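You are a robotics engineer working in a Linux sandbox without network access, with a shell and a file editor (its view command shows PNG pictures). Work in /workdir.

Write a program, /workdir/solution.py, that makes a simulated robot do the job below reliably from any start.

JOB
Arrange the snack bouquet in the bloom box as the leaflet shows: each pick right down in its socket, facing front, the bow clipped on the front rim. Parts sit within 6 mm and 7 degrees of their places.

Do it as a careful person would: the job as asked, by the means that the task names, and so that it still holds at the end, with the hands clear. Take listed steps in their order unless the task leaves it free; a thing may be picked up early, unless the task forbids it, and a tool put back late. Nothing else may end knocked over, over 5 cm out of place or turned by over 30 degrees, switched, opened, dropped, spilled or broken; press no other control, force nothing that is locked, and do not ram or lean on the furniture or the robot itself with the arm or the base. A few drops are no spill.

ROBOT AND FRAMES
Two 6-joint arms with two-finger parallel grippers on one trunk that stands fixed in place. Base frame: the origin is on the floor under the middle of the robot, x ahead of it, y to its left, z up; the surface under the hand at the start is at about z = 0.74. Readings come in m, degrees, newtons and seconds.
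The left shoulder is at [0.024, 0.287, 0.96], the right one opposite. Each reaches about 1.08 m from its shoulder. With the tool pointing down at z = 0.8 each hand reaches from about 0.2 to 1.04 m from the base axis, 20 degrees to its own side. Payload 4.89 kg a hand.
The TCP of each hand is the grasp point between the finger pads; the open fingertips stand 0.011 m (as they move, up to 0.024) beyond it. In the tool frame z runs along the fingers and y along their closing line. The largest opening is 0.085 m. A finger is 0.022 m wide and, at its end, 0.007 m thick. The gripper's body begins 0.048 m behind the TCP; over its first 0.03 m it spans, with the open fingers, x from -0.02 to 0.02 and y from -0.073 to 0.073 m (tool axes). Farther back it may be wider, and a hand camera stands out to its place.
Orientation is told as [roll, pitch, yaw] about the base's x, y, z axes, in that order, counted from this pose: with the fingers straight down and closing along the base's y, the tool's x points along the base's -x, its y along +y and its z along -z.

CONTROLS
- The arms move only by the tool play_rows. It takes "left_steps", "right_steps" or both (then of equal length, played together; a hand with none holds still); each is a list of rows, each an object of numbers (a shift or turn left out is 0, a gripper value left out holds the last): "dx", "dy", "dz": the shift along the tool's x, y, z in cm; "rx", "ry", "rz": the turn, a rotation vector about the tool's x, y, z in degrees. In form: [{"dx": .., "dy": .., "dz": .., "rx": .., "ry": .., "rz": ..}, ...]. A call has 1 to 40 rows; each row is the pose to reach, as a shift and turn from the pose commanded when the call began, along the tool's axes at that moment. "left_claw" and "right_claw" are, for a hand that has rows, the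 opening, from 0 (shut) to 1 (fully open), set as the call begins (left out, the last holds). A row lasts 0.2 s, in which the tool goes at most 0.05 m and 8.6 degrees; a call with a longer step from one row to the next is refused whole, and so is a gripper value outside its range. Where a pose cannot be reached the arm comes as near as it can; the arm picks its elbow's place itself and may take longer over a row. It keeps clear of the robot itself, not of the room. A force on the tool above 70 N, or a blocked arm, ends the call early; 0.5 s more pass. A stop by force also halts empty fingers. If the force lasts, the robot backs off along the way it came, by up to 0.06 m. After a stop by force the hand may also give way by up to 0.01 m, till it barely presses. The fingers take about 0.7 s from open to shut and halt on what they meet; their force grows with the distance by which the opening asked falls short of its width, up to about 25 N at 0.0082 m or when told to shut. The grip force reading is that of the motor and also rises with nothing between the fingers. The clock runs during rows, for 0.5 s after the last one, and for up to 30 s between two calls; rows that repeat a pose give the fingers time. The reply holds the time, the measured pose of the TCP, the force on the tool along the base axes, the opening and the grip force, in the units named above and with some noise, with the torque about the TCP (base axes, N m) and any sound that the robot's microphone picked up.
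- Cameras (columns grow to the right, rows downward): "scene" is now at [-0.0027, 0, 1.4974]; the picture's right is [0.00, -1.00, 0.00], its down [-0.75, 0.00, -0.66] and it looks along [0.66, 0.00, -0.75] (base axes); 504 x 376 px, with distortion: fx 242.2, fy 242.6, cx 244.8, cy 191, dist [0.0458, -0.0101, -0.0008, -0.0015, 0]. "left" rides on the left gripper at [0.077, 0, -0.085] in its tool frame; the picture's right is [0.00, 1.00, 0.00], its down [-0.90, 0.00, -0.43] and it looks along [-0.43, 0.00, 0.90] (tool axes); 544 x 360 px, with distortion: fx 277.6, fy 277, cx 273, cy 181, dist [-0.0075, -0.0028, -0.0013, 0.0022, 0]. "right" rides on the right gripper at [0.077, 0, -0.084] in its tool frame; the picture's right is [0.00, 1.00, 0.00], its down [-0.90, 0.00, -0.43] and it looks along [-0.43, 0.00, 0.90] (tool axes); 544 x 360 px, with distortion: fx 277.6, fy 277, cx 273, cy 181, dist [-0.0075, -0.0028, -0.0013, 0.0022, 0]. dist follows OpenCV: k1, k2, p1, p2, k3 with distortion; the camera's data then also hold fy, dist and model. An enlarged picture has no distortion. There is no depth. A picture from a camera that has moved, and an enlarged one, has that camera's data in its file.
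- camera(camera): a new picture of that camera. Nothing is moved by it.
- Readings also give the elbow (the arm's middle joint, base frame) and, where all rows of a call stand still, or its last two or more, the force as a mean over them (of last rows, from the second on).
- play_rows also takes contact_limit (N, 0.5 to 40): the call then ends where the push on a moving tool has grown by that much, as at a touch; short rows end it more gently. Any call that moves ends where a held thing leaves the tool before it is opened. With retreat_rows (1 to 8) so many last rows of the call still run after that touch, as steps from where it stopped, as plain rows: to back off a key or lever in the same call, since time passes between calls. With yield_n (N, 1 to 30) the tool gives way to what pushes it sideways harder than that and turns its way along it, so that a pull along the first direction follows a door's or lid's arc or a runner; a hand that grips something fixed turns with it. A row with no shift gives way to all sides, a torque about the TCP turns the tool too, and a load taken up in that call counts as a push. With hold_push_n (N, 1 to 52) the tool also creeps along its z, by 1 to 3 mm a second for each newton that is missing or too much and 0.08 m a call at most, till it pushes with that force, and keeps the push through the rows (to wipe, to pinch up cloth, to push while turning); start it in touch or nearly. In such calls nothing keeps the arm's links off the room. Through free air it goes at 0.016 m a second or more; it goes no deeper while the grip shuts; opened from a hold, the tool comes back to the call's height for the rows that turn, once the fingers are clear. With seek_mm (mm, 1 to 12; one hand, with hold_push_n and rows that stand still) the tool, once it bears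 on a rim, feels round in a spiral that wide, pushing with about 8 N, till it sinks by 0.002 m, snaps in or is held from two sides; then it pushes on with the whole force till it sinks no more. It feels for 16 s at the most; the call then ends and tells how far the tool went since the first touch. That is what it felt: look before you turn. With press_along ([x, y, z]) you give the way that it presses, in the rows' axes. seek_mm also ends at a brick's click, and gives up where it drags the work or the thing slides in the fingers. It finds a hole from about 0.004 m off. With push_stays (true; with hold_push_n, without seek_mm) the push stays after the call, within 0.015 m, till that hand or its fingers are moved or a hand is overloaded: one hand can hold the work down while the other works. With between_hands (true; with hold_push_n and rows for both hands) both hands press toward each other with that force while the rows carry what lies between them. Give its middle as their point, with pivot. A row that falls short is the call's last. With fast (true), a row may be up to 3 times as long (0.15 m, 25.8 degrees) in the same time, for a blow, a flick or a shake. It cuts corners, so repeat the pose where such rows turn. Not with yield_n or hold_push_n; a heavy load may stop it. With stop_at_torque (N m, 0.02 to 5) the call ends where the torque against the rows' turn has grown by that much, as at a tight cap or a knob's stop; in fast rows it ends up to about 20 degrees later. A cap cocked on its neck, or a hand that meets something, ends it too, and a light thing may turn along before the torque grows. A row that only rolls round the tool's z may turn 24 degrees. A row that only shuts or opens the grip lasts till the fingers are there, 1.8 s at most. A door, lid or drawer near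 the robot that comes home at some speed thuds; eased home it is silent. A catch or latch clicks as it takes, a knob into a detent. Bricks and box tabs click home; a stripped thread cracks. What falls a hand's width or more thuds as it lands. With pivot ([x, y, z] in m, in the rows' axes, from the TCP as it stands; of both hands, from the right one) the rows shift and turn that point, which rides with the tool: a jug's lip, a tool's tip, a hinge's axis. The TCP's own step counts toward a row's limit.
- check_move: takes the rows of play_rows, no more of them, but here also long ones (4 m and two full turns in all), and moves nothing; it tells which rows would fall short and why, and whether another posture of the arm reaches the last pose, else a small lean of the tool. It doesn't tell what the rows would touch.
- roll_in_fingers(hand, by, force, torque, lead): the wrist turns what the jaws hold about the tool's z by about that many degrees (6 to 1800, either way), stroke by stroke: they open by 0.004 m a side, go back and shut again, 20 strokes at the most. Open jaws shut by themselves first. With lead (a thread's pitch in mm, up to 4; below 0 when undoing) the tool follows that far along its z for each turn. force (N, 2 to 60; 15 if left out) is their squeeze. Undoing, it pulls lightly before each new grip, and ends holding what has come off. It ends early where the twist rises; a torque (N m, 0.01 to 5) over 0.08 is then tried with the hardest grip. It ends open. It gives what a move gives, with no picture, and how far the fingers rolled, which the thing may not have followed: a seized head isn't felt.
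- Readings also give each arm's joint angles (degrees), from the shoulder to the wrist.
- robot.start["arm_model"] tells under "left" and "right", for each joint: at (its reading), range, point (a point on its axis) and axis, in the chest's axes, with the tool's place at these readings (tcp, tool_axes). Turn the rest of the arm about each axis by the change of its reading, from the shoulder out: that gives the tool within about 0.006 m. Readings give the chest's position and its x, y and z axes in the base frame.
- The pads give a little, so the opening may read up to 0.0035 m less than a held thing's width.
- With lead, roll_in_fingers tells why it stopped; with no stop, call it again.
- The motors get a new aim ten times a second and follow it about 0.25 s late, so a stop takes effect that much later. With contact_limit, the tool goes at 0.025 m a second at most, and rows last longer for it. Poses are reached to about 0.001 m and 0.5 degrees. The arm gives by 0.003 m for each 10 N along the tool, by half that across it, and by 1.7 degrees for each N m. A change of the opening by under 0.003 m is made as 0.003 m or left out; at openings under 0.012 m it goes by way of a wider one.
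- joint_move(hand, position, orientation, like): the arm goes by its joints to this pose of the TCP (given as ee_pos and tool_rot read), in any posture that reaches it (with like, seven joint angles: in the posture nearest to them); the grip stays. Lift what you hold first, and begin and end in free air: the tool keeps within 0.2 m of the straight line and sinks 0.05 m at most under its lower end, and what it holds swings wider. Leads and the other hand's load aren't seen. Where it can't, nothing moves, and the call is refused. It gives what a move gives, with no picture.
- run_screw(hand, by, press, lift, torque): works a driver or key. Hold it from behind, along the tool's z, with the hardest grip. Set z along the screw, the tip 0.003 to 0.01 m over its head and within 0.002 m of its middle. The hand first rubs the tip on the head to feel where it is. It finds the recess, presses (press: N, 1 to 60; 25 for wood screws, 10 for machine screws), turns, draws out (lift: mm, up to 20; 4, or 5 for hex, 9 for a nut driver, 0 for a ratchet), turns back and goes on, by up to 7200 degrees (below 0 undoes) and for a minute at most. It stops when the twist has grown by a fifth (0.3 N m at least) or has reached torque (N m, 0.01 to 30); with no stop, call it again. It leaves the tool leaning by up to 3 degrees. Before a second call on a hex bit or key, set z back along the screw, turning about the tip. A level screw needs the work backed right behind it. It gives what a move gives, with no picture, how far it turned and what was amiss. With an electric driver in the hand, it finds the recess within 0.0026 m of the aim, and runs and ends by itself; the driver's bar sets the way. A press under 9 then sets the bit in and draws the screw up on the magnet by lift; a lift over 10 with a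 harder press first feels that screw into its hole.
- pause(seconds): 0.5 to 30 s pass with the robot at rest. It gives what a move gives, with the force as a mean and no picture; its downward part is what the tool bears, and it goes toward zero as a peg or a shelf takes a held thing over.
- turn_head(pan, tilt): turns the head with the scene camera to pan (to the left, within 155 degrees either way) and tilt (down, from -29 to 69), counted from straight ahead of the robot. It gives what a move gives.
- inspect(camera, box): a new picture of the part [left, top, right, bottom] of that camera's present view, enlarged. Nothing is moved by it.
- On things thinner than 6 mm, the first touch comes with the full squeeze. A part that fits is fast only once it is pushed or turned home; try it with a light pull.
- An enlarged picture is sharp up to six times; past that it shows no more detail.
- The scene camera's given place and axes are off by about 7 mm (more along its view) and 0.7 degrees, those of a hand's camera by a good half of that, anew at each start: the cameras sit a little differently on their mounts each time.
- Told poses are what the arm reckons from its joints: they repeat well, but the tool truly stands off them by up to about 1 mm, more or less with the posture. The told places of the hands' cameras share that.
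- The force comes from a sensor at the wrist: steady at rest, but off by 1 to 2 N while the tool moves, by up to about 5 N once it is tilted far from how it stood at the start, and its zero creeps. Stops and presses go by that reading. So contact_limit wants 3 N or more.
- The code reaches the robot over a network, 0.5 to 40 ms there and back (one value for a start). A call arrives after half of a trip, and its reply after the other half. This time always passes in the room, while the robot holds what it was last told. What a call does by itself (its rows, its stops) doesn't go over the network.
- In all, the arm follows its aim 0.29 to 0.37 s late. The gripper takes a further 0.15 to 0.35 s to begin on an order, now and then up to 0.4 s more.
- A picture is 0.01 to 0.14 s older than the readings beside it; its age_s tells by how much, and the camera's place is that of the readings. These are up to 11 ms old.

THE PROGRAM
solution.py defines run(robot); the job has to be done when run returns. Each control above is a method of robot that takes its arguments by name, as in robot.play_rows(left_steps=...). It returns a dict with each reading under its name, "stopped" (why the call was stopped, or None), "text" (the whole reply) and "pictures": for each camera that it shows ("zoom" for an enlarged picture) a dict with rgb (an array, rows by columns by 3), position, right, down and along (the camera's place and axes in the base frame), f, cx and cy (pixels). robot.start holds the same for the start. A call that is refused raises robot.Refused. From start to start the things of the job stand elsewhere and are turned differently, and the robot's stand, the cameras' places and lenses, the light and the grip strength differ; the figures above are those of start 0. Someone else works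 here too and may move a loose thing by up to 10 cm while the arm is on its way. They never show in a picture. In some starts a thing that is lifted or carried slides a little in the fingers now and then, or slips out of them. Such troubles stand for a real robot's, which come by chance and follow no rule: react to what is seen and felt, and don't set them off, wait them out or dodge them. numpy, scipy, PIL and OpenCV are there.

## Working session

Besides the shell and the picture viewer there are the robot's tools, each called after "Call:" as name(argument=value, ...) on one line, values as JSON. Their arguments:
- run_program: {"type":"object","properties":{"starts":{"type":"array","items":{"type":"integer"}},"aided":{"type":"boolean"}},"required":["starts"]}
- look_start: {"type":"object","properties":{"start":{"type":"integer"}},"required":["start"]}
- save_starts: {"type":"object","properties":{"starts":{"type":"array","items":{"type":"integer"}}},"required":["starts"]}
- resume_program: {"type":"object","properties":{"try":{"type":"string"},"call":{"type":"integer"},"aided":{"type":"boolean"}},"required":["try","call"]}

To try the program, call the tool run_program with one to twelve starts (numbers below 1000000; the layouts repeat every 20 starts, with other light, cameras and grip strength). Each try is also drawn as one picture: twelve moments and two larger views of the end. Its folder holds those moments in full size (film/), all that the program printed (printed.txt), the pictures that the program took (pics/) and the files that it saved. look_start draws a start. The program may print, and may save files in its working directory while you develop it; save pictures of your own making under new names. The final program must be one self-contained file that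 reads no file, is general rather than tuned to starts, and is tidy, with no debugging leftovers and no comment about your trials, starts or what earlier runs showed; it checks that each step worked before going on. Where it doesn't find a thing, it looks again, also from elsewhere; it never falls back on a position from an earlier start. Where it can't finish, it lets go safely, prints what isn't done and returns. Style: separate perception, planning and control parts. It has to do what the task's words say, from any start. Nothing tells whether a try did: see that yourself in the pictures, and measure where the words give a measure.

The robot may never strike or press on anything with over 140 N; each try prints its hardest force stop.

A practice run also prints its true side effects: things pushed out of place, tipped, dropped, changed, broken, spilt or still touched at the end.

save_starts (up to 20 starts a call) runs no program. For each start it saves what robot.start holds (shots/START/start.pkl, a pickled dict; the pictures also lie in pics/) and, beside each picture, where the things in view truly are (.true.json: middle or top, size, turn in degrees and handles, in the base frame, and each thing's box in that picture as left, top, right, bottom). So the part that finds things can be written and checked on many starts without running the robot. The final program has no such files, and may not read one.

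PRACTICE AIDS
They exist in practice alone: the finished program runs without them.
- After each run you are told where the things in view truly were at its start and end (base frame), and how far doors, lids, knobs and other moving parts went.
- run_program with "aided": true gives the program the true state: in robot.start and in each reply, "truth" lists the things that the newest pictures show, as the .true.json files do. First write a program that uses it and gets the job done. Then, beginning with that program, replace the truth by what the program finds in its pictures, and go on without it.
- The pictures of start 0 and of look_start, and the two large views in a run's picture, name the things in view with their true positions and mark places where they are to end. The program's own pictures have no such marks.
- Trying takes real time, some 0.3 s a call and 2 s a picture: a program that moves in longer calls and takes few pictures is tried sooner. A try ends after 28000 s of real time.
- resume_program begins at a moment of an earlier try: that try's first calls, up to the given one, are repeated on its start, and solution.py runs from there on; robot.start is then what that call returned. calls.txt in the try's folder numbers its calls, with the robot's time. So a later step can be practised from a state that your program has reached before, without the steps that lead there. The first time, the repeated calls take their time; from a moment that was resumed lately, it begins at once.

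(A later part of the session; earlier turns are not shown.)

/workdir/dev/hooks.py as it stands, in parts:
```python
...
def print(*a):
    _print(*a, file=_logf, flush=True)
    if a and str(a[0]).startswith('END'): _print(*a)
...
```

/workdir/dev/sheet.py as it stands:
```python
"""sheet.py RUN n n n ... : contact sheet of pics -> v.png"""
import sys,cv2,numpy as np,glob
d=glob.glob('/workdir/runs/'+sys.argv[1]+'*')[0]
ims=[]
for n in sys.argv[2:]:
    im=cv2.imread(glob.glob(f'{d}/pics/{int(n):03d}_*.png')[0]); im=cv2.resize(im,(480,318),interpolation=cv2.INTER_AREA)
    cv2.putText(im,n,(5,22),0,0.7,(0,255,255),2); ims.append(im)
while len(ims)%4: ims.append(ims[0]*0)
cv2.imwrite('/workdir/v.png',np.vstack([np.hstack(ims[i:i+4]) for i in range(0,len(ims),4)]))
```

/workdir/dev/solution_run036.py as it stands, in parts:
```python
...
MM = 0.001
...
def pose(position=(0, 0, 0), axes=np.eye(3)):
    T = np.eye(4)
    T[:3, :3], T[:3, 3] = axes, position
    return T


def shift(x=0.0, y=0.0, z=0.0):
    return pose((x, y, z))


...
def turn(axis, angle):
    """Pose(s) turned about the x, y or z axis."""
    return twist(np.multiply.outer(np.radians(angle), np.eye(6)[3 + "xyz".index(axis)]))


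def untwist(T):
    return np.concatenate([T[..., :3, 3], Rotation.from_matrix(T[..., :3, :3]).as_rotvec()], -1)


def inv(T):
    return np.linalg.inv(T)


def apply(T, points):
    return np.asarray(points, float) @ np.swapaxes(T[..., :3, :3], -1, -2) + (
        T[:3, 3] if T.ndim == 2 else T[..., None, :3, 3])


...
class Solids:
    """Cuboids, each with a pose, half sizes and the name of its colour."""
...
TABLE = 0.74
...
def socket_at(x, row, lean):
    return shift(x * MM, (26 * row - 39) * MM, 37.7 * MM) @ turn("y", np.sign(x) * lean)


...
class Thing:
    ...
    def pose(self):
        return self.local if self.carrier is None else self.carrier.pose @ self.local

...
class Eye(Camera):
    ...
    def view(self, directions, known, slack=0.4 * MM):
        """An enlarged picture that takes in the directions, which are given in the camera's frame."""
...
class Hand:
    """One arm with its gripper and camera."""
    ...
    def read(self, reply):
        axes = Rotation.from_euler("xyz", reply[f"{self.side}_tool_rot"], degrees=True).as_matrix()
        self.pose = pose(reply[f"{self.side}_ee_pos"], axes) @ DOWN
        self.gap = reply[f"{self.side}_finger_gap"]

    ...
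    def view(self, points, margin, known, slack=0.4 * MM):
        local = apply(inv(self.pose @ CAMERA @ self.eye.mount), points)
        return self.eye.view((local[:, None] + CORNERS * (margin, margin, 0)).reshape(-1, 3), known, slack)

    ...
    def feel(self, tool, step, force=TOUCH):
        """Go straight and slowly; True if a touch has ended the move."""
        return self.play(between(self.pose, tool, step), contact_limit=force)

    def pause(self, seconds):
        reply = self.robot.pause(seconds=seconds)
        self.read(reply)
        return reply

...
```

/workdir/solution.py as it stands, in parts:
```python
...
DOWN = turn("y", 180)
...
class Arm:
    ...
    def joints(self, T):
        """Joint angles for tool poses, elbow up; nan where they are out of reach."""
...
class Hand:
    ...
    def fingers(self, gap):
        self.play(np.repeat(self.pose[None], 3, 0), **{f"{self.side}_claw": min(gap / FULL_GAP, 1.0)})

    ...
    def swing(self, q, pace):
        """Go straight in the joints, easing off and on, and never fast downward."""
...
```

View /workdir/v.png

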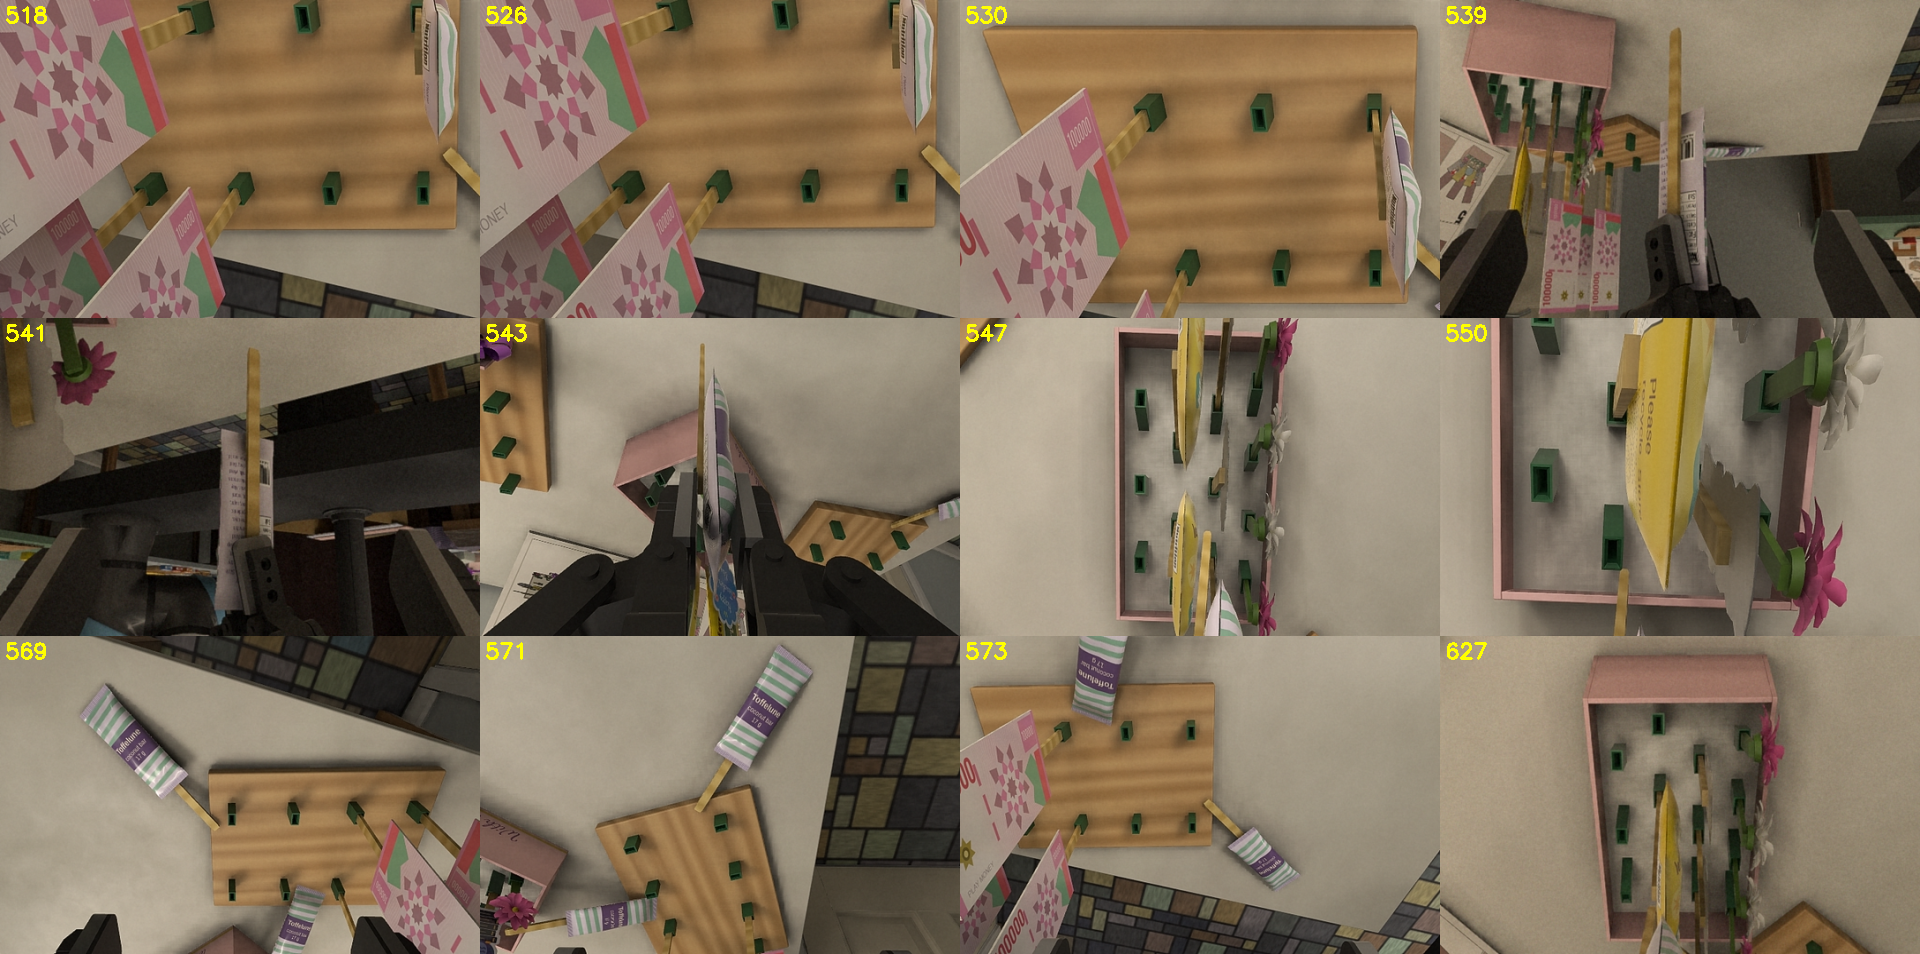

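```bash
cd /workdir; cat dev/t_miss.py; echo ----; for r in 028 031 035; do grep -h "Trouble:.*did not go into" runs/${r}_*/log.txt | sed 's/.*Trouble: //' | sort | uniq -c; echo; done; grep -h "did not go into" runs/036_*/printed.txt | sort | uniq -c; echo; for r in 028 031 035; do grep -h "Trouble:.*has slid" runs/${r}_*/log.txt | sed 's/.*Trouble: //' | sort | uniq -c; echo; done; cat dev/t_drops.py; cat dev/lib.py
```

```text
exec(open('/workdir/dev/lib.py').read())
for r in sorted(sum((glob.glob('/workdir/runs/%s*'%a) for a in sys.argv[1:]),[])):
    L=open(r+'/log.txt').read().split('\n')
    for i,l in enumerate(L):
        if not l.startswith('Trouble') or 'go into' not in l: continue
        a=max(j for j in range(i) if re.search(r' set_in [lr]',L[j]));seg=L[a:i]
        n=int(re.search(r'fit v(\d+)',[x for x in seg if ' fit v' in x][-1])[1]);v,W=at_view(r,n);h=[h for h in W.hands if W.load(h)][0];p=W.load(h)[0]
        seat=min((s for st in LEAFLET for k,s in st if k is p.model),key=lambda s:apart(W.box.pose@s@shift(z=.05),p.pose)[0])
        nxt=[x for x in L[i:i+25] if 'gauge moved' in x][:1]
        fz=[x.split()[-1].strip(']') or x.split()[-2] for x in seg if ' force ' in x];t=[re.search(r'left (\[.*?\])',x)[1] for x in seg if 'touch' in x]
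        lean=np.degrees(np.arcsin(p.local[2,0]))
        print(r[14:].replace('_start','/'),n,p.model.name[:7],h.side[0],'x%.0f'%(seat[0,3]*1e3),'lean %.0f gap %.1f'%(lean,h.gap*1e3),' '.join(fz),re.sub(' +',' ',' '.join(t)),'| next',re.sub(' +',' ',re.search(r'moved (\[.*?\])',nxt[0])[1]) if nxt else '')
----
      1 the coconut did not go into its seat.
      1 the money did not go into its seat.
      1 the owl did not go into its seat.

      3 the money did not go into its seat.
      2 the pink daisy did not go into its seat.
      1 the wafer did not go into its seat.
      7 the white daisy did not go into its seat.

      1 the coconut did not go into its seat.
      4 the money did not go into its seat.
      1 the owl did not go into its seat.
      1 the pink daisy did not go into its seat.
      2 the wafer did not go into its seat.

      3 Trouble: the coconut did not go into its seat.
      1 Trouble: the money did not go into its seat.

      1 the coconut has slid in the fingers.
      1 the pink daisy has slid too far in the fingers.
      3 the wafer has slid in the fingers.

      1 the coconut has slid in the fingers.
      2 the wafer has slid in the fingers.

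      3 the coconut has slid in the fingers.
      1 the greeting has slid in the fingers.
      1 the wafer has slid in the fingers.

exec(open('/workdir/dev/lib.py').read())
for r in sorted(glob.glob('/workdir/runs/'+sys.argv[1])):
    L=open(r+'/log.txt').read().split('\n');ctx='';g=0
    for i,l in enumerate(L):
        m=re.search(r' (set_in|hand_over|lay_down|take) (left|right) (.*)| (pinch) (.*) (left|right)',l)
        if m and 'EXC' not in l: ctx=m[1] or m[4];kind=(m[3] or m[5]).strip();g=0
        if 'gauge moved' in l: g=1
        if ' DROP ' in l or l.startswith('Trouble') and 'held thing' in l:
            W=at_line(r,i);B=W.box.pose;fr=re.search(r'<\[(.*)\]',l);o='%s %s %-9s %s%d %s'%(r[-11:].replace('_start','/'),'inj' if fr else 'NAT',kind[:9],ctx[:4],g,apply(inv(B),np.array(fr[1].split(),float)/1e3).__mul__(100).round() if fr else '')
            res=[];at=None
            for l2 in L[i+2:]:
                m=re.search(r'find_(loose|standing) v\S+ %s -> \(?<\[(.*)\] \S+ ?([\d.]*)'%kind if kind!='bow' else r'find_(bow) v\S+ -> \(<\[(.*)\] \S+ ([\d.]*)',l2)
                if m and at is None and (not m[3] or float(m[3])>.15): at=(apply(inv(B),np.array(m[2].split(),float)/1e3)*100).round()
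                if l2.startswith('Trouble') and kind in l2: res.append(l2.split()[1]+l2.split()[2][:3]+l2.split()[4][:4])
                m=re.search(r' (set_in|drag|take|pinch) (left |right )?%s'%kind,l2)
                if m and 'EXC' not in l2:
                    res.append(m[1][:4])
                    if m[1]=='set_in': break
            print(o,'->',at,' '.join(k for k,_ in itertools.groupby(res))[:60])
import glob,pickle,time,sys
_src=''.join(open(f).read() for f in sorted(glob.glob('/workdir/src/*.py')))
open('/tmp/_all.py','w').write(_src)
exec(compile(_src,'/tmp/_all.py','exec'))
np.set_printoptions(precision=2,suppress=True,linewidth=170)
def rpy(p,r): return pose(p,Rotation.from_euler('xyz',r,degrees=True).as_matrix())@DOWN
def ld(f,cam=None,known=None):
    p=pickle.load(open(f,'rb'));k=Solids() if known is None else known
    if 'ee' in p:k=k+gripper(p['gap']).grown(.001).at(rpy(p['ee'],p['rot']))
    v=View(p,cam or Camera(),k);v.raw=p;return v
def draw(v,solids,T=np.eye(4),im=None,sc=2,col=(255,255,0),step=1.5*MM):
    if im is None:im=cv2.resize(np.clip(v.image*180,0,255).astype(np.uint8)[:,:,::-1],None,fx=sc,fy=sc,interpolation=cv2.INTER_CUBIC)
    s=solids.at(T);s=Solids(s.poses,s.halves,np.where(s.colours=='','x',s.colours))
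    P,_,_=outline(s,edge_points(s,step),Solids(),v.pose[:3,3]);P=P[apply(inv(v.pose),P)[:,2]>.01]
    for u in (v.project(P)+.5)*sc-.5:cv2.circle(im,(int(round(u[0])),int(round(u[1]))),0 if sc<2 else 1,col,-1)
    return im
def mont(ims,cols,out='/workdir/v.png',sc=1,rot=True):
    ims=[i[::-1,::-1] if rot else i for i in ims]
    h=max(i.shape[0] for i in ims);w=max(i.shape[1] for i in ims)
    ims=[cv2.copyMakeBorder(np.ascontiguousarray(i),0,h-i.shape[0],0,w-i.shape[1],0) for i in ims]
    while len(ims)%cols: ims.append(np.zeros_like(ims[0]))
    m=np.vstack([np.hstack(ims[i:i+cols]) for i in range(0,len(ims),cols)])
    if sc!=1:m=cv2.resize(m,None,fx=sc,fy=sc,interpolation=cv2.INTER_CUBIC if sc>1 else cv2.INTER_AREA)
    cv2.imwrite(out,m)
def yaw(T): return np.degrees(np.arctan2(T[1,0],T[0,0]))
def tbox(truth):
    t=[t for t in truth if t['name']=='bloom box'][0];return shift(*t['centre'][:2],TABLE)@turn('z',t['yaw'])
def track(truth,i):
    if i==0:t=[t for t in truth if t['name']=='greeting pick'][0];return shift(*t['centre'][:2],TABLE)@turn('z',t['yaw'])@shift(-.048,-.03)
    w=[t for t in truth if t['name']=='wafer pick'];return shift(*np.mean([t['centre'][:2] for t in w],0),TABLE)@turn('z',w[0]['yaw'])@shift(0,.039)
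_CAMS={}
def lv(run,n,cam=None):
    """view n of a run folder"""
    d=pickle.load(open(f'{rdir(run)}/v{n:03d}.pk','rb'));p=dict(d['pic']);p['rgb']=cv2.imdecode(np.frombuffer(p['png'],np.uint8),1)
    c=cam or Camera()
    if cam is None: c.mount=d['mount']
    c.casts=list(d['casts'][:-1]);v=View(p,c,Solids(*d['known']),d['slack']);v.raw=d;v.id=n;return v
def rdir(run): return run if '/' in str(run) else sorted(glob.glob(f'/workdir/runs/{run}*'))[0]
def groups(views,pattern,T,blur): return [(n,w,round(float(likeness(views,[(n,w,p)],T[None],blur)[0]),2)) for n,w,p in pattern]
KINDS={k.name:k for k in (PINK_DAISY,WHITE_DAISY,OWL,GREETING,COCONUT,WAFER,MONEY,BOW,BOX,RACKS[0][0],RACKS[1][0])}
class H:
    def __init__(s,side,p=None,gap=.085):
        s.side=side;s.arm=Arm(side);s.gap=gap;s.trail=[];s.home=shift(.4,.62*s.arm.sign,1.12)@DOWN;s.pose=s.home if p is None else p
    solids=Hand.solids
def world_of(w,hands=None,clutter=None):
    W=World([H(k,*(hands[k] if hands else ())) for k in ('left','right')]);by={h.side:h for h in W.hands};by[None]=None
    for n,T,c,*fl in w['things']:
        t=Thing(KINDS[n],T,by[c]);t.home,t.pinched=fl or (c=='bloom box',c in('left','right') and n!='bow' and abs(T[1,0])>.7)
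        if t.home: t.local=min((s for st in LEAFLET for k,s in st),key=lambda s:apart(s,T)[0])
        if n=='bloom box':W.box=by[n]=t
        elif 'rack' in n:W.racks.append(t);by[n]=t
        else:W.parts.append(t)
    W.bare=w['bare'];W.missing=[Thing(KINDS[n],pose(p)) for n,p in w['missing']]
    W.clutter=Solids() if clutter is None else Solids(*clutter,['']*len(clutter[1]))
    return W
def endw(run):
    e=pickle.load(open(rdir(run)+'/end.pk','rb'));return world_of(e['world'],None,e['clutter'])
def resid(v,solids,T,im=None,sc=2,reach=3,step=3*MM):
    """draws matched edge points: green <1px, yellow else, red none; returns im, list"""
    if im is None:im=cv2.resize(np.clip(v.image*180,0,255).astype(np.uint8)[:,:,::-1],None,fx=sc,fy=sc,interpolation=cv2.INTER_CUBIC)
    cam=inv(T)@v.pose;P,A,C=outline(solids,edge_points(solids,step),v.known.at(inv(T)),cam[:3,3]);L=apply(inv(cam),P);u=v.pixels(L)
    k=((u>6)&(u<np.array(v.hue.shape[::-1])-7)).all(1);P,A,C,L,u=P[k],A[k],C[k],L[k],u[k]
    if not len(P): return im,(P,C,np.zeros(0))
    n,o=match_edges(v,L,A@cam[:3,:3],C,reach)
    for p,oo in zip((u+.5)*sc-.5,o):cv2.circle(im,(int(round(p[0])),int(round(p[1]))),1,(0,0,255) if np.isnan(oo) else (0,255,0) if abs(oo)<1 else (0,255,255) if oo>0 else (255,100,0),-1)
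    return im,(P,C,o*L[:,2]/v.f*1000)
def crop(im,v,P,sc=2,m=10):
    u=v.project(P)*sc;a=np.clip(u.min(0)-m,0,None).astype(int);b=(u.max(0)+m).astype(int);return im[a[1]:b[1],a[0]:b[0]]
import re
def at_line(run,line,after=False):
    """world at the last view before a log line (or the first after it)"""
    L=open(rdir(run)+'/log.txt').read().split('\n');t=int(re.match(r' *(\d+)',[l for l in L[:line] if re.match(r' *\d+ c',l)][-1])[1])
    fs=sorted(glob.glob(rdir(run)+'/v*.pk'));lo,hi=0,len(fs)-1
    while lo<hi:
        m=(lo+hi+1)//2
        if pickle.load(open(fs[m],'rb'))['t']<=t+.5: lo=m
        else: hi=m-1
    d=pickle.load(open(fs[lo+after],'rb'));e=pickle.load(open(rdir(run)+'/end.pk','rb'));W=world_of(d['world'],d['hands'],e['clutter']);W.truth=d['truth'];W.n=lo+after+1
    return W
def blockers(W,hand,tool,gap,*without,load=Solids(),lim=.003):
    q=hand.arm.joints(tool[None])
    if not hand.arm.allows(q)[0]: return 'reach %s'%q[0].round()
    items=[(t.model.name+('@'+(t.carrier.model.name[:5] if isinstance(t.carrier,Thing) else 'hand') if t.carrier else ''),t.solids()) for t in [W.box]+W.racks+W.parts if t not in without and t.carrier not in without]+[('clutter',W.clutter),('table',TABLETOP),('trunk',TRUNK)]
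    r=[(n,Mover(hand.arm,gripper(gap)+load,s).room(q,.02)[0]) for n,s in items if len(s)]
    return ' '.join('%s:%.0f'%(n,x*1000) for n,x in r if x<lim)
def tru(v,name):
    return [(np.array(t['centre'])*1000).round().tolist()+[t['yaw'],t.get('tilt')] for t in v.raw['truth'] or [] if name in t['name']]
def nviews(r): return len(glob.glob(rdir(r)+'/v*.pk'))
def at_view(r,n):
    v=lv(r,n);e=pickle.load(open(rdir(r)+'/end.pk','rb'));return v,world_of(v.raw['world'],v.raw['hands'],e['clutter'])
def im(r,n): return np.clip(lv(r,n).image*180,0,255).astype(np.uint8)[:,:,::-1]
def history(r,name,a=1,b=None,tol=2):
    """prints each new true pose of the named things"""
    seen=[]
    for n in range(a,(b or nviews(r))+1):
        d=pickle.load(open(f'{rdir(r)}/v{n:03d}.pk','rb'))
        for t in d['truth'] or []:
            x=np.array([*np.array(t['centre'])*1000,t['yaw'],t.get('tilt') or 0]) if name in t['name'] else None
            if x is not None and not any(abs(x-y).max()<=tol for y in seen): seen.append(x);print('v%d t%d %s'%(n,d['t'],t['name'][:8]),x.round().astype(int).tolist())
```

```bash
cd /workdir
cat > dev/probe128.py <<'EOF'

def run(robot):
    import cv2
    class R:
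        def __init__(s, r):
            s.r = r; s.start = dict(r.pause(seconds=0.5)); s.start['pictures'] = {n: list(r.camera(camera=n)['pictures'].values())[0] for n in ('left',)}
        def __getattr__(s, n): return getattr(s.r, n)
    r = R(robot); hand = Hand(r, 'left')
    np.set_printoptions(precision=2, suppress=True, linewidth=170)
    t = robot.camera(camera='scene')['truth']
    for x in t:
        if 'box' in x['name'] or 'coco' in x['name']: print(x)
    b = [x for x in t if x['name'] == 'bloom box'][0]
    B = shift(*b['centre'][:2], TABLE) @ turn('z', b['yaw']); S = B @ socket_at(66, 2, 24); axis = S[:3, 2]
    T0 = hand.pose.copy(); print('tool in seat', untwist(inv(S) @ T0)[:3] * 1000, 'gap', hand.gap)
    def look(tag):
        o = robot.pause(seconds=1.5); hand.read(o)
        hand.view(apply(S, [(0, 0, 0.028)]), 0.02, Solids())
        print(tag, 'down', (T0 - hand.pose)[:3, 3] @ axis * 1000, 'F seat', np.array(o['left_contact_force']) @ S[:3, :3], 'gap', hand.gap,
              [(apply(inv(S), x['centre']) * 1000, x['yaw'], x.get('tilt')) for x in robot.pause(seconds=0.5)['truth'] if 'coco' in x['name']][:2])
    look('over')
    for d in (6, 12, 23, 30, 25, 37):
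        print(hand.feel(pose(-axis * d * MM) @ T0, MM, 10)); look(d)
EOF
cat src/10* src/20* src/30* src/40* src/50* dev/probe128.py > solution.py
```

```text
(no output)
```

Call:
resume_program(try="036_start128", call=500, aided=true)

```text
start 128: the program ran to its end; ended at 1213 s after 30 calls; force stops 0; side effects: bq bar2 is still touched; picture: runs/037_start128/film.png
truly, at the start (base frame, m): bloom box middle [0.608, -0.002, 0.774], turned -122.0 degrees; pink daisy pick middle [0.559, -0.347, 0.801], turned -76.0 degrees; white daisy pick middle [0.594, -0.24, 0.801], turned -76.0 degrees; white daisy pick middle [0.618, -0.333, 0.801], turned -76.0 degrees; pink daisy pick middle [0.653, -0.225, 0.801], turned -76.0 degrees; owl pick middle [0.717, -0.21, 0.828], turned -76.0 degrees; greeting pick middle [0.681, -0.317, 0.823], turned -76.0 degrees; owl pick middle [0.74, -0.303, 0.828], turned -76.0 degrees; coconut pick middle [0.484, 0.298, 0.753], turned 58.0 degrees; wafer pick middle [0.61, 0.294, 0.848], turned -74.0 degrees; wafer pick middle [0.637, 0.201, 0.848], turned -74.0 degrees; coconut pick middle [0.58, 0.185, 0.837], turned -74.0 degrees; money pick middle [0.672, 0.311, 0.874], turned -74.0 degrees; money pick middle [0.699, 0.219, 0.874], turned -74.0 degrees; money pick middle [0.729, 0.328, 0.874], turned -74.0 degrees; clip-on bow middle [0.538, -0.254, 0.786], turned -76.0 degrees
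truly, at the end (base frame, m): bloom box middle [0.608, -0.002, 0.774], turned -122.0 degrees; pink daisy pick middle [0.608, 0.084, 0.821], turned -121.0 degrees; white daisy pick middle [0.582, 0.042, 0.823], turned -118.0 degrees; white daisy pick middle [0.556, 0.001, 0.823], turned -124.0 degrees; pink daisy pick middle [0.53, -0.041, 0.821], turned -119.0 degrees; owl pick middle [0.63, 0.06, 0.847], turned -120.0 degrees; greeting pick middle [0.596, 0.005, 0.845], turned -121.0 degrees; owl pick middle [0.562, -0.05, 0.848], turned -121.0 degrees; coconut pick middle [0.484, 0.298, 0.753], turned 58.0 degrees; wafer pick middle [0.635, 0.027, 0.869], turned -123.0 degrees; wafer pick middle [0.594, -0.038, 0.87], turned -122.0 degrees; coconut pick middle [0.676, 0.094, 0.874], turned -119.0 degrees; money pick middle [0.672, 0.311, 0.874], turned -74.0 degrees; money pick middle [0.698, 0.219, 0.874], turned -74.0 degrees; money pick middle [0.729, 0.328, 0.874], turned -74.0 degrees; clip-on bow middle [0.534, -0.256, 0.786], turned -76.0 degrees
{'name': 'bloom box', 'centre': [0.607, -0.003, 0.774], 'size': [0.19, 0.112, 0.068], 'yaw': -122.0, 'tilt': 0, 'foot_top_z': [0.74, 0.808]}
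{'name': 'coconut pick', 'centre': [0.484, 0.298, 0.753], 'size': [0.038, 0.014, 0.162], 'yaw': 58.0, 'tilt': 97, 'foot_top_z': [0.736, 0.77]}
{'name': 'coconut pick', 'centre': [0.672, 0.09, 0.883], 'size': [0.038, 0.014, 0.162], 'yaw': -120.0, 'tilt': 24, 'foot_top_z': [0.801, 0.964]}
tool in seat [-257.06   -6.52   71.75] gap 0.0133
over down 0.0 F seat [0.53 1.01 0.45] gap 0.0136 [(array([-223.9 , -276.82, -126.72]), 58.0, 97), (array([-206.64,   -7.16,   23.26]), -120.0, 24)]
False
6 down 5.995377686396477 F seat [0.54 1.37 0.46] gap 0.0112 [(array([-223.9 , -276.82, -126.72]), 58.0, 97), (array([-206.31,   -6.52,   15.75]), -120.0, 24)]
True
12 down 10.078734654330027 F seat [-2.23  1.22  2.84] gap 0.0116 [(array([-223.9 , -276.82, -126.72]), 58.0, 97), (array([-207.53,   -6.73,   13.01]), -120.0, 25)]
True
23 down 10.469181375887823 F seat [-3.75  0.87  3.04] gap 0.0116 [(array([-223.9 , -276.82, -126.72]), 58.0, 97), (array([-208.01,   -5.89,   12.8 ]), -120.0, 26)]
True
30 down 10.499385478889101 F seat [-3.49  1.11  2.94] gap 0.0116 [(array([-223.9 , -276.82, -126.72]), 58.0, 97), (array([-207.53,   -6.73,   13.01]), -120.0, 26)]
True
25 down 10.424445178678317 F seat [-2.49  0.95  2.39] gap 0.0116 [(array([-223.9 , -276.82, -126.72]), 58.0, 97), (array([-207.53,   -6.73,   13.01]), -120.0, 26)]
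True
37 down 10.579646658891972 F seat [-2.19  1.2   2.2 ] gap 0.0116 [(array([-223.9 , -276.82, -126.72]), 58.0, 97), (array([-208.01,   -5.89,   12.8 ]), -119.0, 27)]
```

```bash
cd /workdir; sed -i 's/socket_at(66, 2, 24); axis/socket_at(-66, 2, 24); axis/' dev/probe128.py; cat src/10* src/20* src/30* src/40* src/50* dev/probe128.py > solution.py
```

```text
(no output)
```

Call:
resume_program(try="036_start128", call=500, aided=true)

```text
start 128: the program ran to its end; ended at 1217 s after 30 calls; force stops 0; side effects: bq bar2 is still touched; picture: runs/038_start128/film.png
truly, at the start (base frame, m): bloom box middle [0.608, -0.002, 0.774], turned -122.0 degrees; pink daisy pick middle [0.559, -0.347, 0.801], turned -76.0 degrees; white daisy pick middle [0.594, -0.24, 0.801], turned -76.0 degrees; white daisy pick middle [0.618, -0.333, 0.801], turned -76.0 degrees; pink daisy pick middle [0.653, -0.225, 0.801], turned -76.0 degrees; owl pick middle [0.717, -0.21, 0.828], turned -76.0 degrees; greeting pick middle [0.681, -0.317, 0.823], turned -76.0 degrees; owl pick middle [0.74, -0.303, 0.828], turned -76.0 degrees; coconut pick middle [0.484, 0.298, 0.753], turned 58.0 degrees; wafer pick middle [0.61, 0.294, 0.848], turned -74.0 degrees; wafer pick middle [0.637, 0.201, 0.848], turned -74.0 degrees; coconut pick middle [0.58, 0.185, 0.837], turned -74.0 degrees; money pick middle [0.672, 0.311, 0.874], turned -74.0 degrees; money pick middle [0.699, 0.219, 0.874], turned -74.0 degrees; money pick middle [0.729, 0.328, 0.874], turned -74.0 degrees; clip-on bow middle [0.538, -0.254, 0.786], turned -76.0 degrees
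truly, at the end (base frame, m): bloom box middle [0.608, -0.003, 0.774], turned -122.0 degrees; pink daisy pick middle [0.609, 0.084, 0.821], turned -121.0 degrees; white daisy pick middle [0.583, 0.042, 0.823], turned -118.0 degrees; white daisy pick middle [0.557, 0.001, 0.823], turned -125.0 degrees; pink daisy pick middle [0.53, -0.041, 0.821], turned -119.0 degrees; owl pick middle [0.631, 0.059, 0.847], turned -120.0 degrees; greeting pick middle [0.596, 0.005, 0.845], turned -122.0 degrees; owl pick middle [0.562, -0.051, 0.847], turned -122.0 degrees; coconut pick middle [0.484, 0.298, 0.753], turned 58.0 degrees; wafer pick middle [0.635, 0.026, 0.869], turned -123.0 degrees; wafer pick middle [0.593, -0.039, 0.869], turned -123.0 degrees; coconut pick middle [0.665, 0.079, 0.852], turned -120.0 degrees; money pick middle [0.672, 0.311, 0.874], turned -74.0 degrees; money pick middle [0.698, 0.219, 0.874], turned -74.0 degrees; money pick middle [0.729, 0.328, 0.874], turned -74.0 degrees; clip-on bow middle [0.534, -0.256, 0.786], turned -76.0 degrees
{'name': 'bloom box', 'centre': [0.607, -0.003, 0.774], 'size': [0.19, 0.112, 0.068], 'yaw': -122.0, 'tilt': 0, 'foot_top_z': [0.74, 0.808]}
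{'name': 'coconut pick', 'centre': [0.484, 0.298, 0.753], 'size': [0.038, 0.014, 0.162], 'yaw': 58.0, 'tilt': 97, 'foot_top_z': [0.736, 0.77]}
{'name': 'coconut pick', 'centre': [0.672, 0.09, 0.883], 'size': [0.038, 0.014, 0.162], 'yaw': -120.0, 'tilt': 24, 'foot_top_z': [0.801, 0.964]}
tool in seat [  1.9   -6.52 185.35] gap 0.0133
over down 0.0 F seat [ 0.72  1.14 -0.1 ] gap 0.0133 [(array([-123.4 , -276.82,   27.9 ]), 58.0, 97), (array([ -0.39,  -7.16, 115.44]), -120.0, 24)]
False
6 down 5.790300496263225 F seat [ 0.48  1.12 -0.1 ] gap 0.0116 [(array([-123.4 , -276.82,   27.9 ]), 58.0, 97), (array([ -0.8 ,  -6.95, 109.05]), -120.0, 24)]
False
12 down 12.028723376610065 F seat [ 0.73 -0.4   0.44] gap 0.0116 [(array([-123.4 , -276.82,   27.9 ]), 58.0, 97), (array([ -1.5 ,  -8.11, 102.8 ]), -120.0, 24)]
False
23 down 23.817098050956222 F seat [ 0.57 -0.98  0.95] gap 0.0116 [(array([-123.4 , -276.82,   27.9 ]), 58.0, 97), (array([-0.65, -8.01, 90.38]), -119.0, 24)]
False
30 down 29.585844788956013 F seat [ 0.2  -1.43  1.44] gap 0.0116 [(array([-123.4 , -276.82,   27.9 ]), 58.0, 97), (array([-1.05, -7.8 , 83.99]), -119.0, 24)]
False
25 down 25.2437166899262 F seat [ 0.01 -1.51 -0.55] gap 0.0116 [(array([-123.4 , -276.82,   27.9 ]), 58.0, 97), (array([-1.17, -6.63, 88.42]), -120.0, 24)]
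True
37 down 32.15696500633424 F seat [ 0.75 -0.55 -0.33] gap 0.0116 [(array([-123.4 , -276.82,   27.9 ]), 58.0, 97), (array([-1.09, -7.27, 81.82]), -120.0, 24)]
```

```bash
cd /workdir; ls runs/038_start128/pics | grep zoom.png | tr '\n' ' '; python3 dev/sheet.py 038_start128 $(ls runs/038_start128/pics | grep zoom.png | sed 's/_.*//' | tail -7)
```

```text
560_zoom.png 564_zoom.png 568_zoom.png 572_zoom.png 576_zoom.png 580_zoom.png 584_zoom.png 
```

View /workdir/v.png

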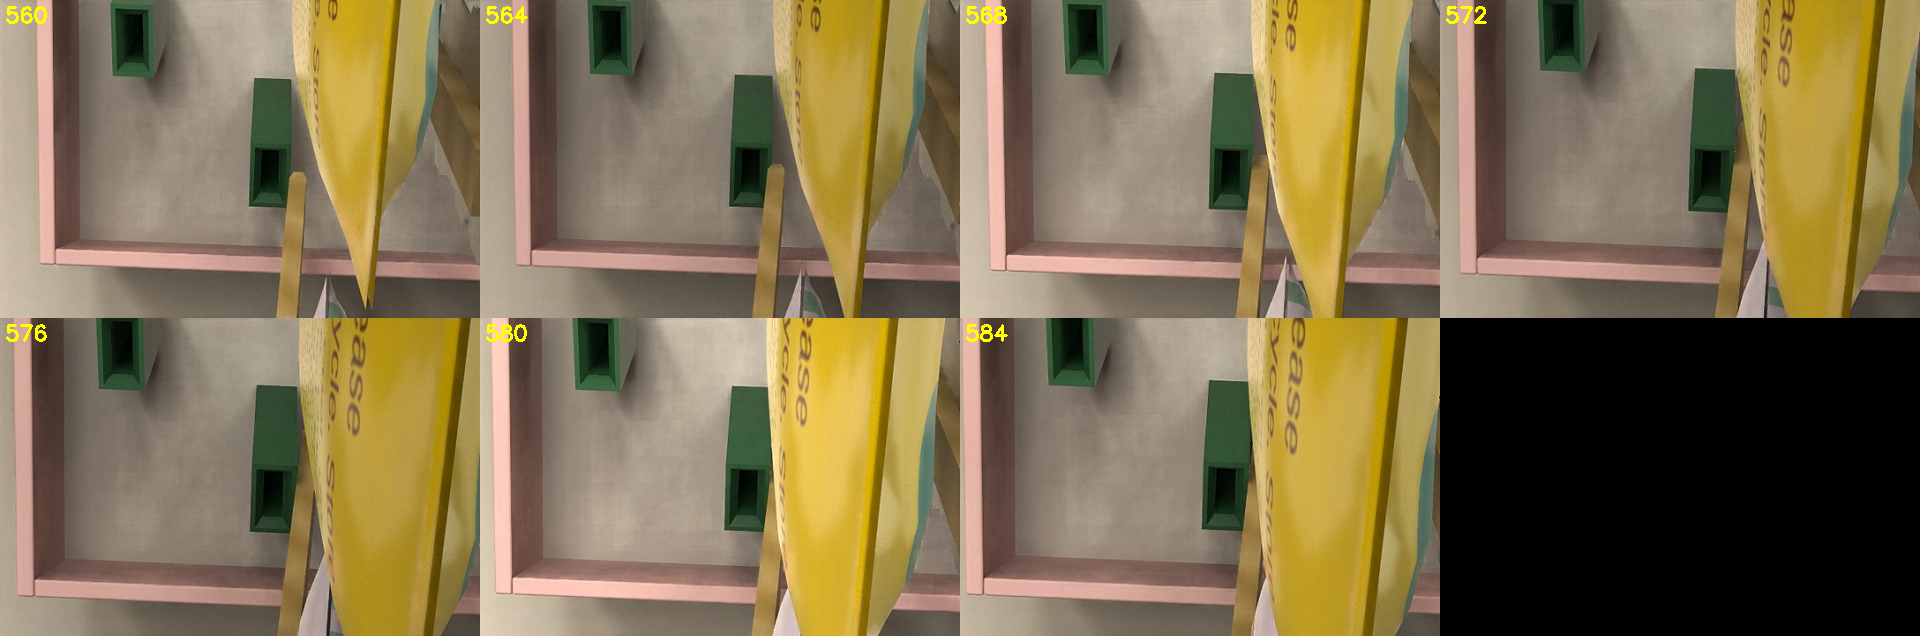

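```bash
cd /workdir; cp dev/solution_run036.py solution.py; for r in 028 031 035; do python3 dev/t_drops.py "${r}_*"; done; sed -n '/set_in left coconut/,+28p' runs/035_start110/log.txt | head -40 | cut -c1-150
```

```text
028/63 NAT pink dais take0  -> [35.  9.  2.] take set_
028/63 NAT owl       set_1  -> [  2. -12.   0.] pinc set_
028/71 NAT wafer     set_0  -> [ -5. -22.   1.] pinc set_
031/79 NAT white dai set_0  -> [ 8. 17.  1.] pinc set_
031/79 NAT coconut   set_1  -> [-30.  20.   5.] pinc set_
031/82 NAT pink dais set_0  -> [  3. -22.   1.] pinc set_
031/82 NAT coconut   set_0  -> [-26. -10.   1.] pinc set_
031/83 NAT greeting  set_1  -> [18. -5.  0.] pinc set_
031/83 NAT bow       take0  -> [ 25. -15.   3.] pinc set_
031/84 NAT owl       set_1  -> [  5. -15.   0.] pinc set_
031/86 NAT white dai set_0  -> [-11. -14.   0.] pinc set_
031/86 NAT white dai set_1  -> [ -7. -15.   1.] pinc set_
031/87 NAT white dai pinc0  -> [ 14. -13.   3.] pinc set_
031/87 NAT white dai set_1  -> [  1. -14.   2.] pinc set_
35/108 NAT white dai set_0  -> [  6. -15.   0.] pinc take set_
35/108 NAT white dai hand1  -> [19. -5.  2.] take set_
35/110 NAT owl       set_0  -> [-10. -13.   0.] pinc set_
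35/110 NAT money     set_0  -> [  3. -12.   0.] pinc set_
35/114 NAT greeting  set_0  -> [-23. -12.   2.] pinc set_
35/114 NAT owl       set_0  -> [-14. -10.   0.] pinc set_
35/114 NAT coconut   hand0  -> [ 9. 17.  0.] pinc set_
35/116 NAT owl       set_0  -> [-16.  -5.   0.] take set_
35/116 NAT bow       set_1  -> [ -9. -12.   1.] pinc set_
35/117 NAT white dai set_0  -> [-16. -21.   1.] pinc set_
35/119 NAT money     set_0  -> [ 7. 17.  0.] pinc set_
 1295 c529   set_in left coconut
 1295 c529    route 5 0.15 0.2s [28.9 30. ]
 1307 c533    gauge left coconut
 1316 c539     fit v124-126 -> Fit([405.49 -68.84 800.57] -148.0 sh 0.98 n 186) 
 1316 c539     fit v124-126 -> Fit([405.54 -68.96 800.64] -149.8 sh 0.98 n 192) 
 1316 c539     fit v124-126 -> Fit([405.62 -68.87 800.2 ] -149.8 sh 0.98 n 192) 
 1316 c539     fit v124-126 -> Fit([405.57 -68.91 800.58] -149.8 sh 0.98 n 192) 
 1316 c539     fit v124-126 -> Fit([405.66 -68.84 800.17] -149.8 sh 0.98 n 192) 
 1316 c539     fit v124-126 -> Fit([405.48 -69.   801.01] -149.7 sh 0.96 n 191) 
 1316 c539     fit v124-126 -> Fit([407.33 -68.11 793.53] -149.7 sh 0.73 n 211) 
 1316 c539     fit v124-126 -> Fit([405.55 -69.07 807.36] -149.8 sh 0.88 n 179) 
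 1316 c539     find_held v124-126 coconut -> <[406. -69. 800.] -150> 
 1316 c539    gauge moved [-1.23 -1.36  0.06] [-0.87  0.3   0.01] gap 13.100000000000001
 1329 c542    fit v127-127 -> Fit([542.55 103.26 740.  ] 42.7 sh 0.80 n 271) 
 1336 c546    fit v128-128 -> Fit([542.55 103.69 740.  ] 42.6 sh 0.76 n 214) 
 1336 c546    EXC in set_in Trouble the coconut has slid in the fingers
 1336 c546   EXC in fill Trouble the coconut has slid in the fingers
Trouble: the coconut has slid in the fingers.
 1338 c547  closed left 10.9 44.0 [0.5, 0.2, -0.7]
 1338 c547  fill coconut
 1338 c547   set_in left coconut
 1345 c548    gauge left coconut
 1354 c554     fit v129-131 -> Fit([ 407.39 -107.55  798.09] -142.1 sh 0.96 n 165) 
 1354 c554     fit v129-131 -> Fit([ 407.52 -107.75  798.26] -150.4 sh 0.97 n 194) 
 1354 c554     fit v129-131 -> Fit([ 407.61 -107.67  797.82] -150.3 sh 0.96 n 194) 
 1354 c554     fit v129-131 -> Fit([ 407.6  -107.76  798.19] -150.5 sh 0.97 n 194) 
 1354 c554     fit v129-131 -> Fit([ 407.71 -107.68  797.7 ] -150.5 sh 0.97 n 194) 
 1354 c554     fit v129-131 -> Fit([ 407.51 -107.8   798.53] -150.5 sh 0.94 n 194) 
 1354 c554     fit v129-131 -> Fit([ 409.27 -107.2   791.61] -150.5 sh 0.70 n 221) 
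 1421 c579   set_in left coconut
 1431 c582    gauge left coconut
 1442 c589     fit v135-137 -> Fit([442.3  -68.57 800.74] -179.3 sh 0.95 n 194) 
 1442 c589     fit v135-137 -> Fit([442.17 -68.58 800.49] 179.9 sh 0.95 n 201) 
 1442 c589     fit v135-137 -> Fit([442.03 -68.55 800.09] 179.9 sh 0.95 n 201) 
 1442 c589     fit v135-137 -> Fit([442.21 -68.57 800.53] 179.9 sh 0.94 n 201) 
 1442 c589     fit v135-137 -> Fit([442.09 -68.54 800.12] 179.8 sh 0.95 n 201) 
 1442 c589     fit v135-137 -> Fit([442.23 -68.59 800.98] 179.8 sh 0.93 n 200) 
 1442 c589     fit v135-137 -> Fit([442.07 -68.55 792.86] 180.0 sh 0.67 n 210) 
 1442 c589     fit v135-137 -> Fit([442.55 -68.6  806.21] 179.9 sh 0.87 n 187) 
 1442 c589     find_held v135-137 coconut -> <[442. -69. 800.] 180> 
```

```bash
cd /workdir; cat runs/036_start128/pics/627_zoom.json; echo
cat > dev/probe128b.py <<'EOF'

SQUEEZE = None
def run(robot):
    class R:
        def __init__(s, r):
            s.r = r; s.start = dict(r.pause(seconds=0.5)); s.start['pictures'] = {n: list(r.camera(camera=n)['pictures'].values())[0] for n in ('right',)}
        def play_rows(s, **k):
            o = s.r.play_rows(**k); print('t', o['time'], o['right_ee_pos'], o['right_tool_rot'], 'gap', o['right_finger_gap'], o['right_finger_force'], o['stopped'], [l for l in o['text'].split('\n') if 'ound' in l or 'hear' in l]); return o
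        def __getattr__(s, n): return getattr(s.r, n)
    r = R(robot); hand = Hand(r, 'right')
    np.set_printoptions(precision=2, suppress=True, linewidth=170)
    def tell(cam='scene'):
        print([(x['centre'], x['yaw'], x['tilt']) for x in robot.camera(camera=cam)['truth'] if 'coco' in x['name']])
    tell('right'); print(hand.gap, hand.arm.joints(hand.pose))
    if SQUEEZE: hand.fingers(hand.gap - SQUEEZE); tell('right')
    T0 = hand.pose.copy()
    goal = pose((0.52, -0.14, 1.09), (turn('z', -122) @ turn('y', 10) @ turn('z', 180) @ DOWN)[:3, :3])
    print(hand.arm.joints(goal))
    try:
        for T in (goal, T0, goal, T0): hand.swing(hand.arm.joints(T), 0.8)
    except Trouble as e: print(e)
    tell(); robot.turn_head(pan=-45, tilt=60); tell()
EOF
cat src/*.py dev/probe128b.py > solution.py
```

```text
{"position": [0.4772, -0.2127, 1.1804], "right": [-0.8373, 0.5466, -0.0115], "down": [0.3906, 0.6128, 0.6869], "along": [0.3826, 0.5707, -0.7266], "f": 739.0, "cx": 252.8, "cy": 352.8, "age_s": 0.027}
```

Call:
resume_program(try="036_start128", call=600, aided=true)

```text
start 128: the program ran to its end; ended at 1452 s after 10 calls; force stops 0; side effects: bq bar1 is still touched; picture: runs/039_start128/film.png
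truly, at the start (base frame, m): bloom box middle [0.608, -0.002, 0.774], turned -122.0 degrees; pink daisy pick middle [0.559, -0.347, 0.801], turned -76.0 degrees; white daisy pick middle [0.594, -0.24, 0.801], turned -76.0 degrees; white daisy pick middle [0.618, -0.333, 0.801], turned -76.0 degrees; pink daisy pick middle [0.653, -0.225, 0.801], turned -76.0 degrees; owl pick middle [0.717, -0.21, 0.828], turned -76.0 degrees; greeting pick middle [0.681, -0.317, 0.823], turned -76.0 degrees; owl pick middle [0.74, -0.303, 0.828], turned -76.0 degrees; coconut pick middle [0.484, 0.298, 0.753], turned 58.0 degrees; wafer pick middle [0.61, 0.294, 0.848], turned -74.0 degrees; wafer pick middle [0.637, 0.201, 0.848], turned -74.0 degrees; coconut pick middle [0.58, 0.185, 0.837], turned -74.0 degrees; money pick middle [0.672, 0.311, 0.874], turned -74.0 degrees; money pick middle [0.699, 0.219, 0.874], turned -74.0 degrees; money pick middle [0.729, 0.328, 0.874], turned -74.0 degrees; clip-on bow middle [0.538, -0.254, 0.786], turned -76.0 degrees
truly, at the end (base frame, m): bloom box middle [0.608, -0.003, 0.774], turned -122.0 degrees; pink daisy pick middle [0.609, 0.084, 0.821], turned -121.0 degrees; white daisy pick middle [0.583, 0.042, 0.823], turned -119.0 degrees; white daisy pick middle [0.557, 0.001, 0.823], turned -125.0 degrees; pink daisy pick middle [0.53, -0.041, 0.821], turned -119.0 degrees; owl pick middle [0.632, 0.059, 0.847], turned -121.0 degrees; greeting pick middle [0.596, 0.005, 0.845], turned -122.0 degrees; owl pick middle [0.562, -0.051, 0.847], turned -122.0 degrees; coconut pick middle [0.443, -0.003, 0.88], turned -1.0 degrees; wafer pick middle [0.635, 0.026, 0.869], turned -123.0 degrees; coconut pick middle [0.673, 0.131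, 0.789], turned -6.0 degrees; money pick middle [0.698, 0.219, 0.874], turned -74.0 degrees; clip-on bow middle [0.534, -0.256, 0.786], turned -76.0 degrees; trimmings rack middle [0.639, -0.278, 0.77], turned -76.0 degrees; snack rack middle [0.661, 0.258, 0.759], turned -74.0 degrees
[([0.441, -0.008, 0.882], 0.0, 3), ([0.673, 0.131, 0.789], -6.0, 115)]
0.0133 [  34.8    11.75  108.01  125.13   92.8  -144.97]
[ 13.67  -0.27 100.43 107.35  83.03 -43.89]
t 1434.0 [0.5203, -0.1406, 1.0897] [0.1, -10.1, 58.3] gap 0.0136 28.5 None []
t 1439.4 [0.4419, -0.0054, 0.9505] [-0.9, 6.0, 179.4] gap 0.0112 28.8 None []
t 1444.8 [0.52, -0.1399, 1.0903] [-0.4, -10.0, 58.3] gap 0.0109 28.6 None []
t 1450.2 [0.4409, -0.0061, 0.9501] [-0.9, 5.7, 179.3] gap 0.0109 29.0 None []
[([0.443, -0.003, 0.88], -1.0, 2), ([0.673, 0.131, 0.789], -6.0, 115)]
[([0.443, -0.003, 0.88], -1.0, 2), ([0.673, 0.131, 0.789], -6.0, 115)]
```

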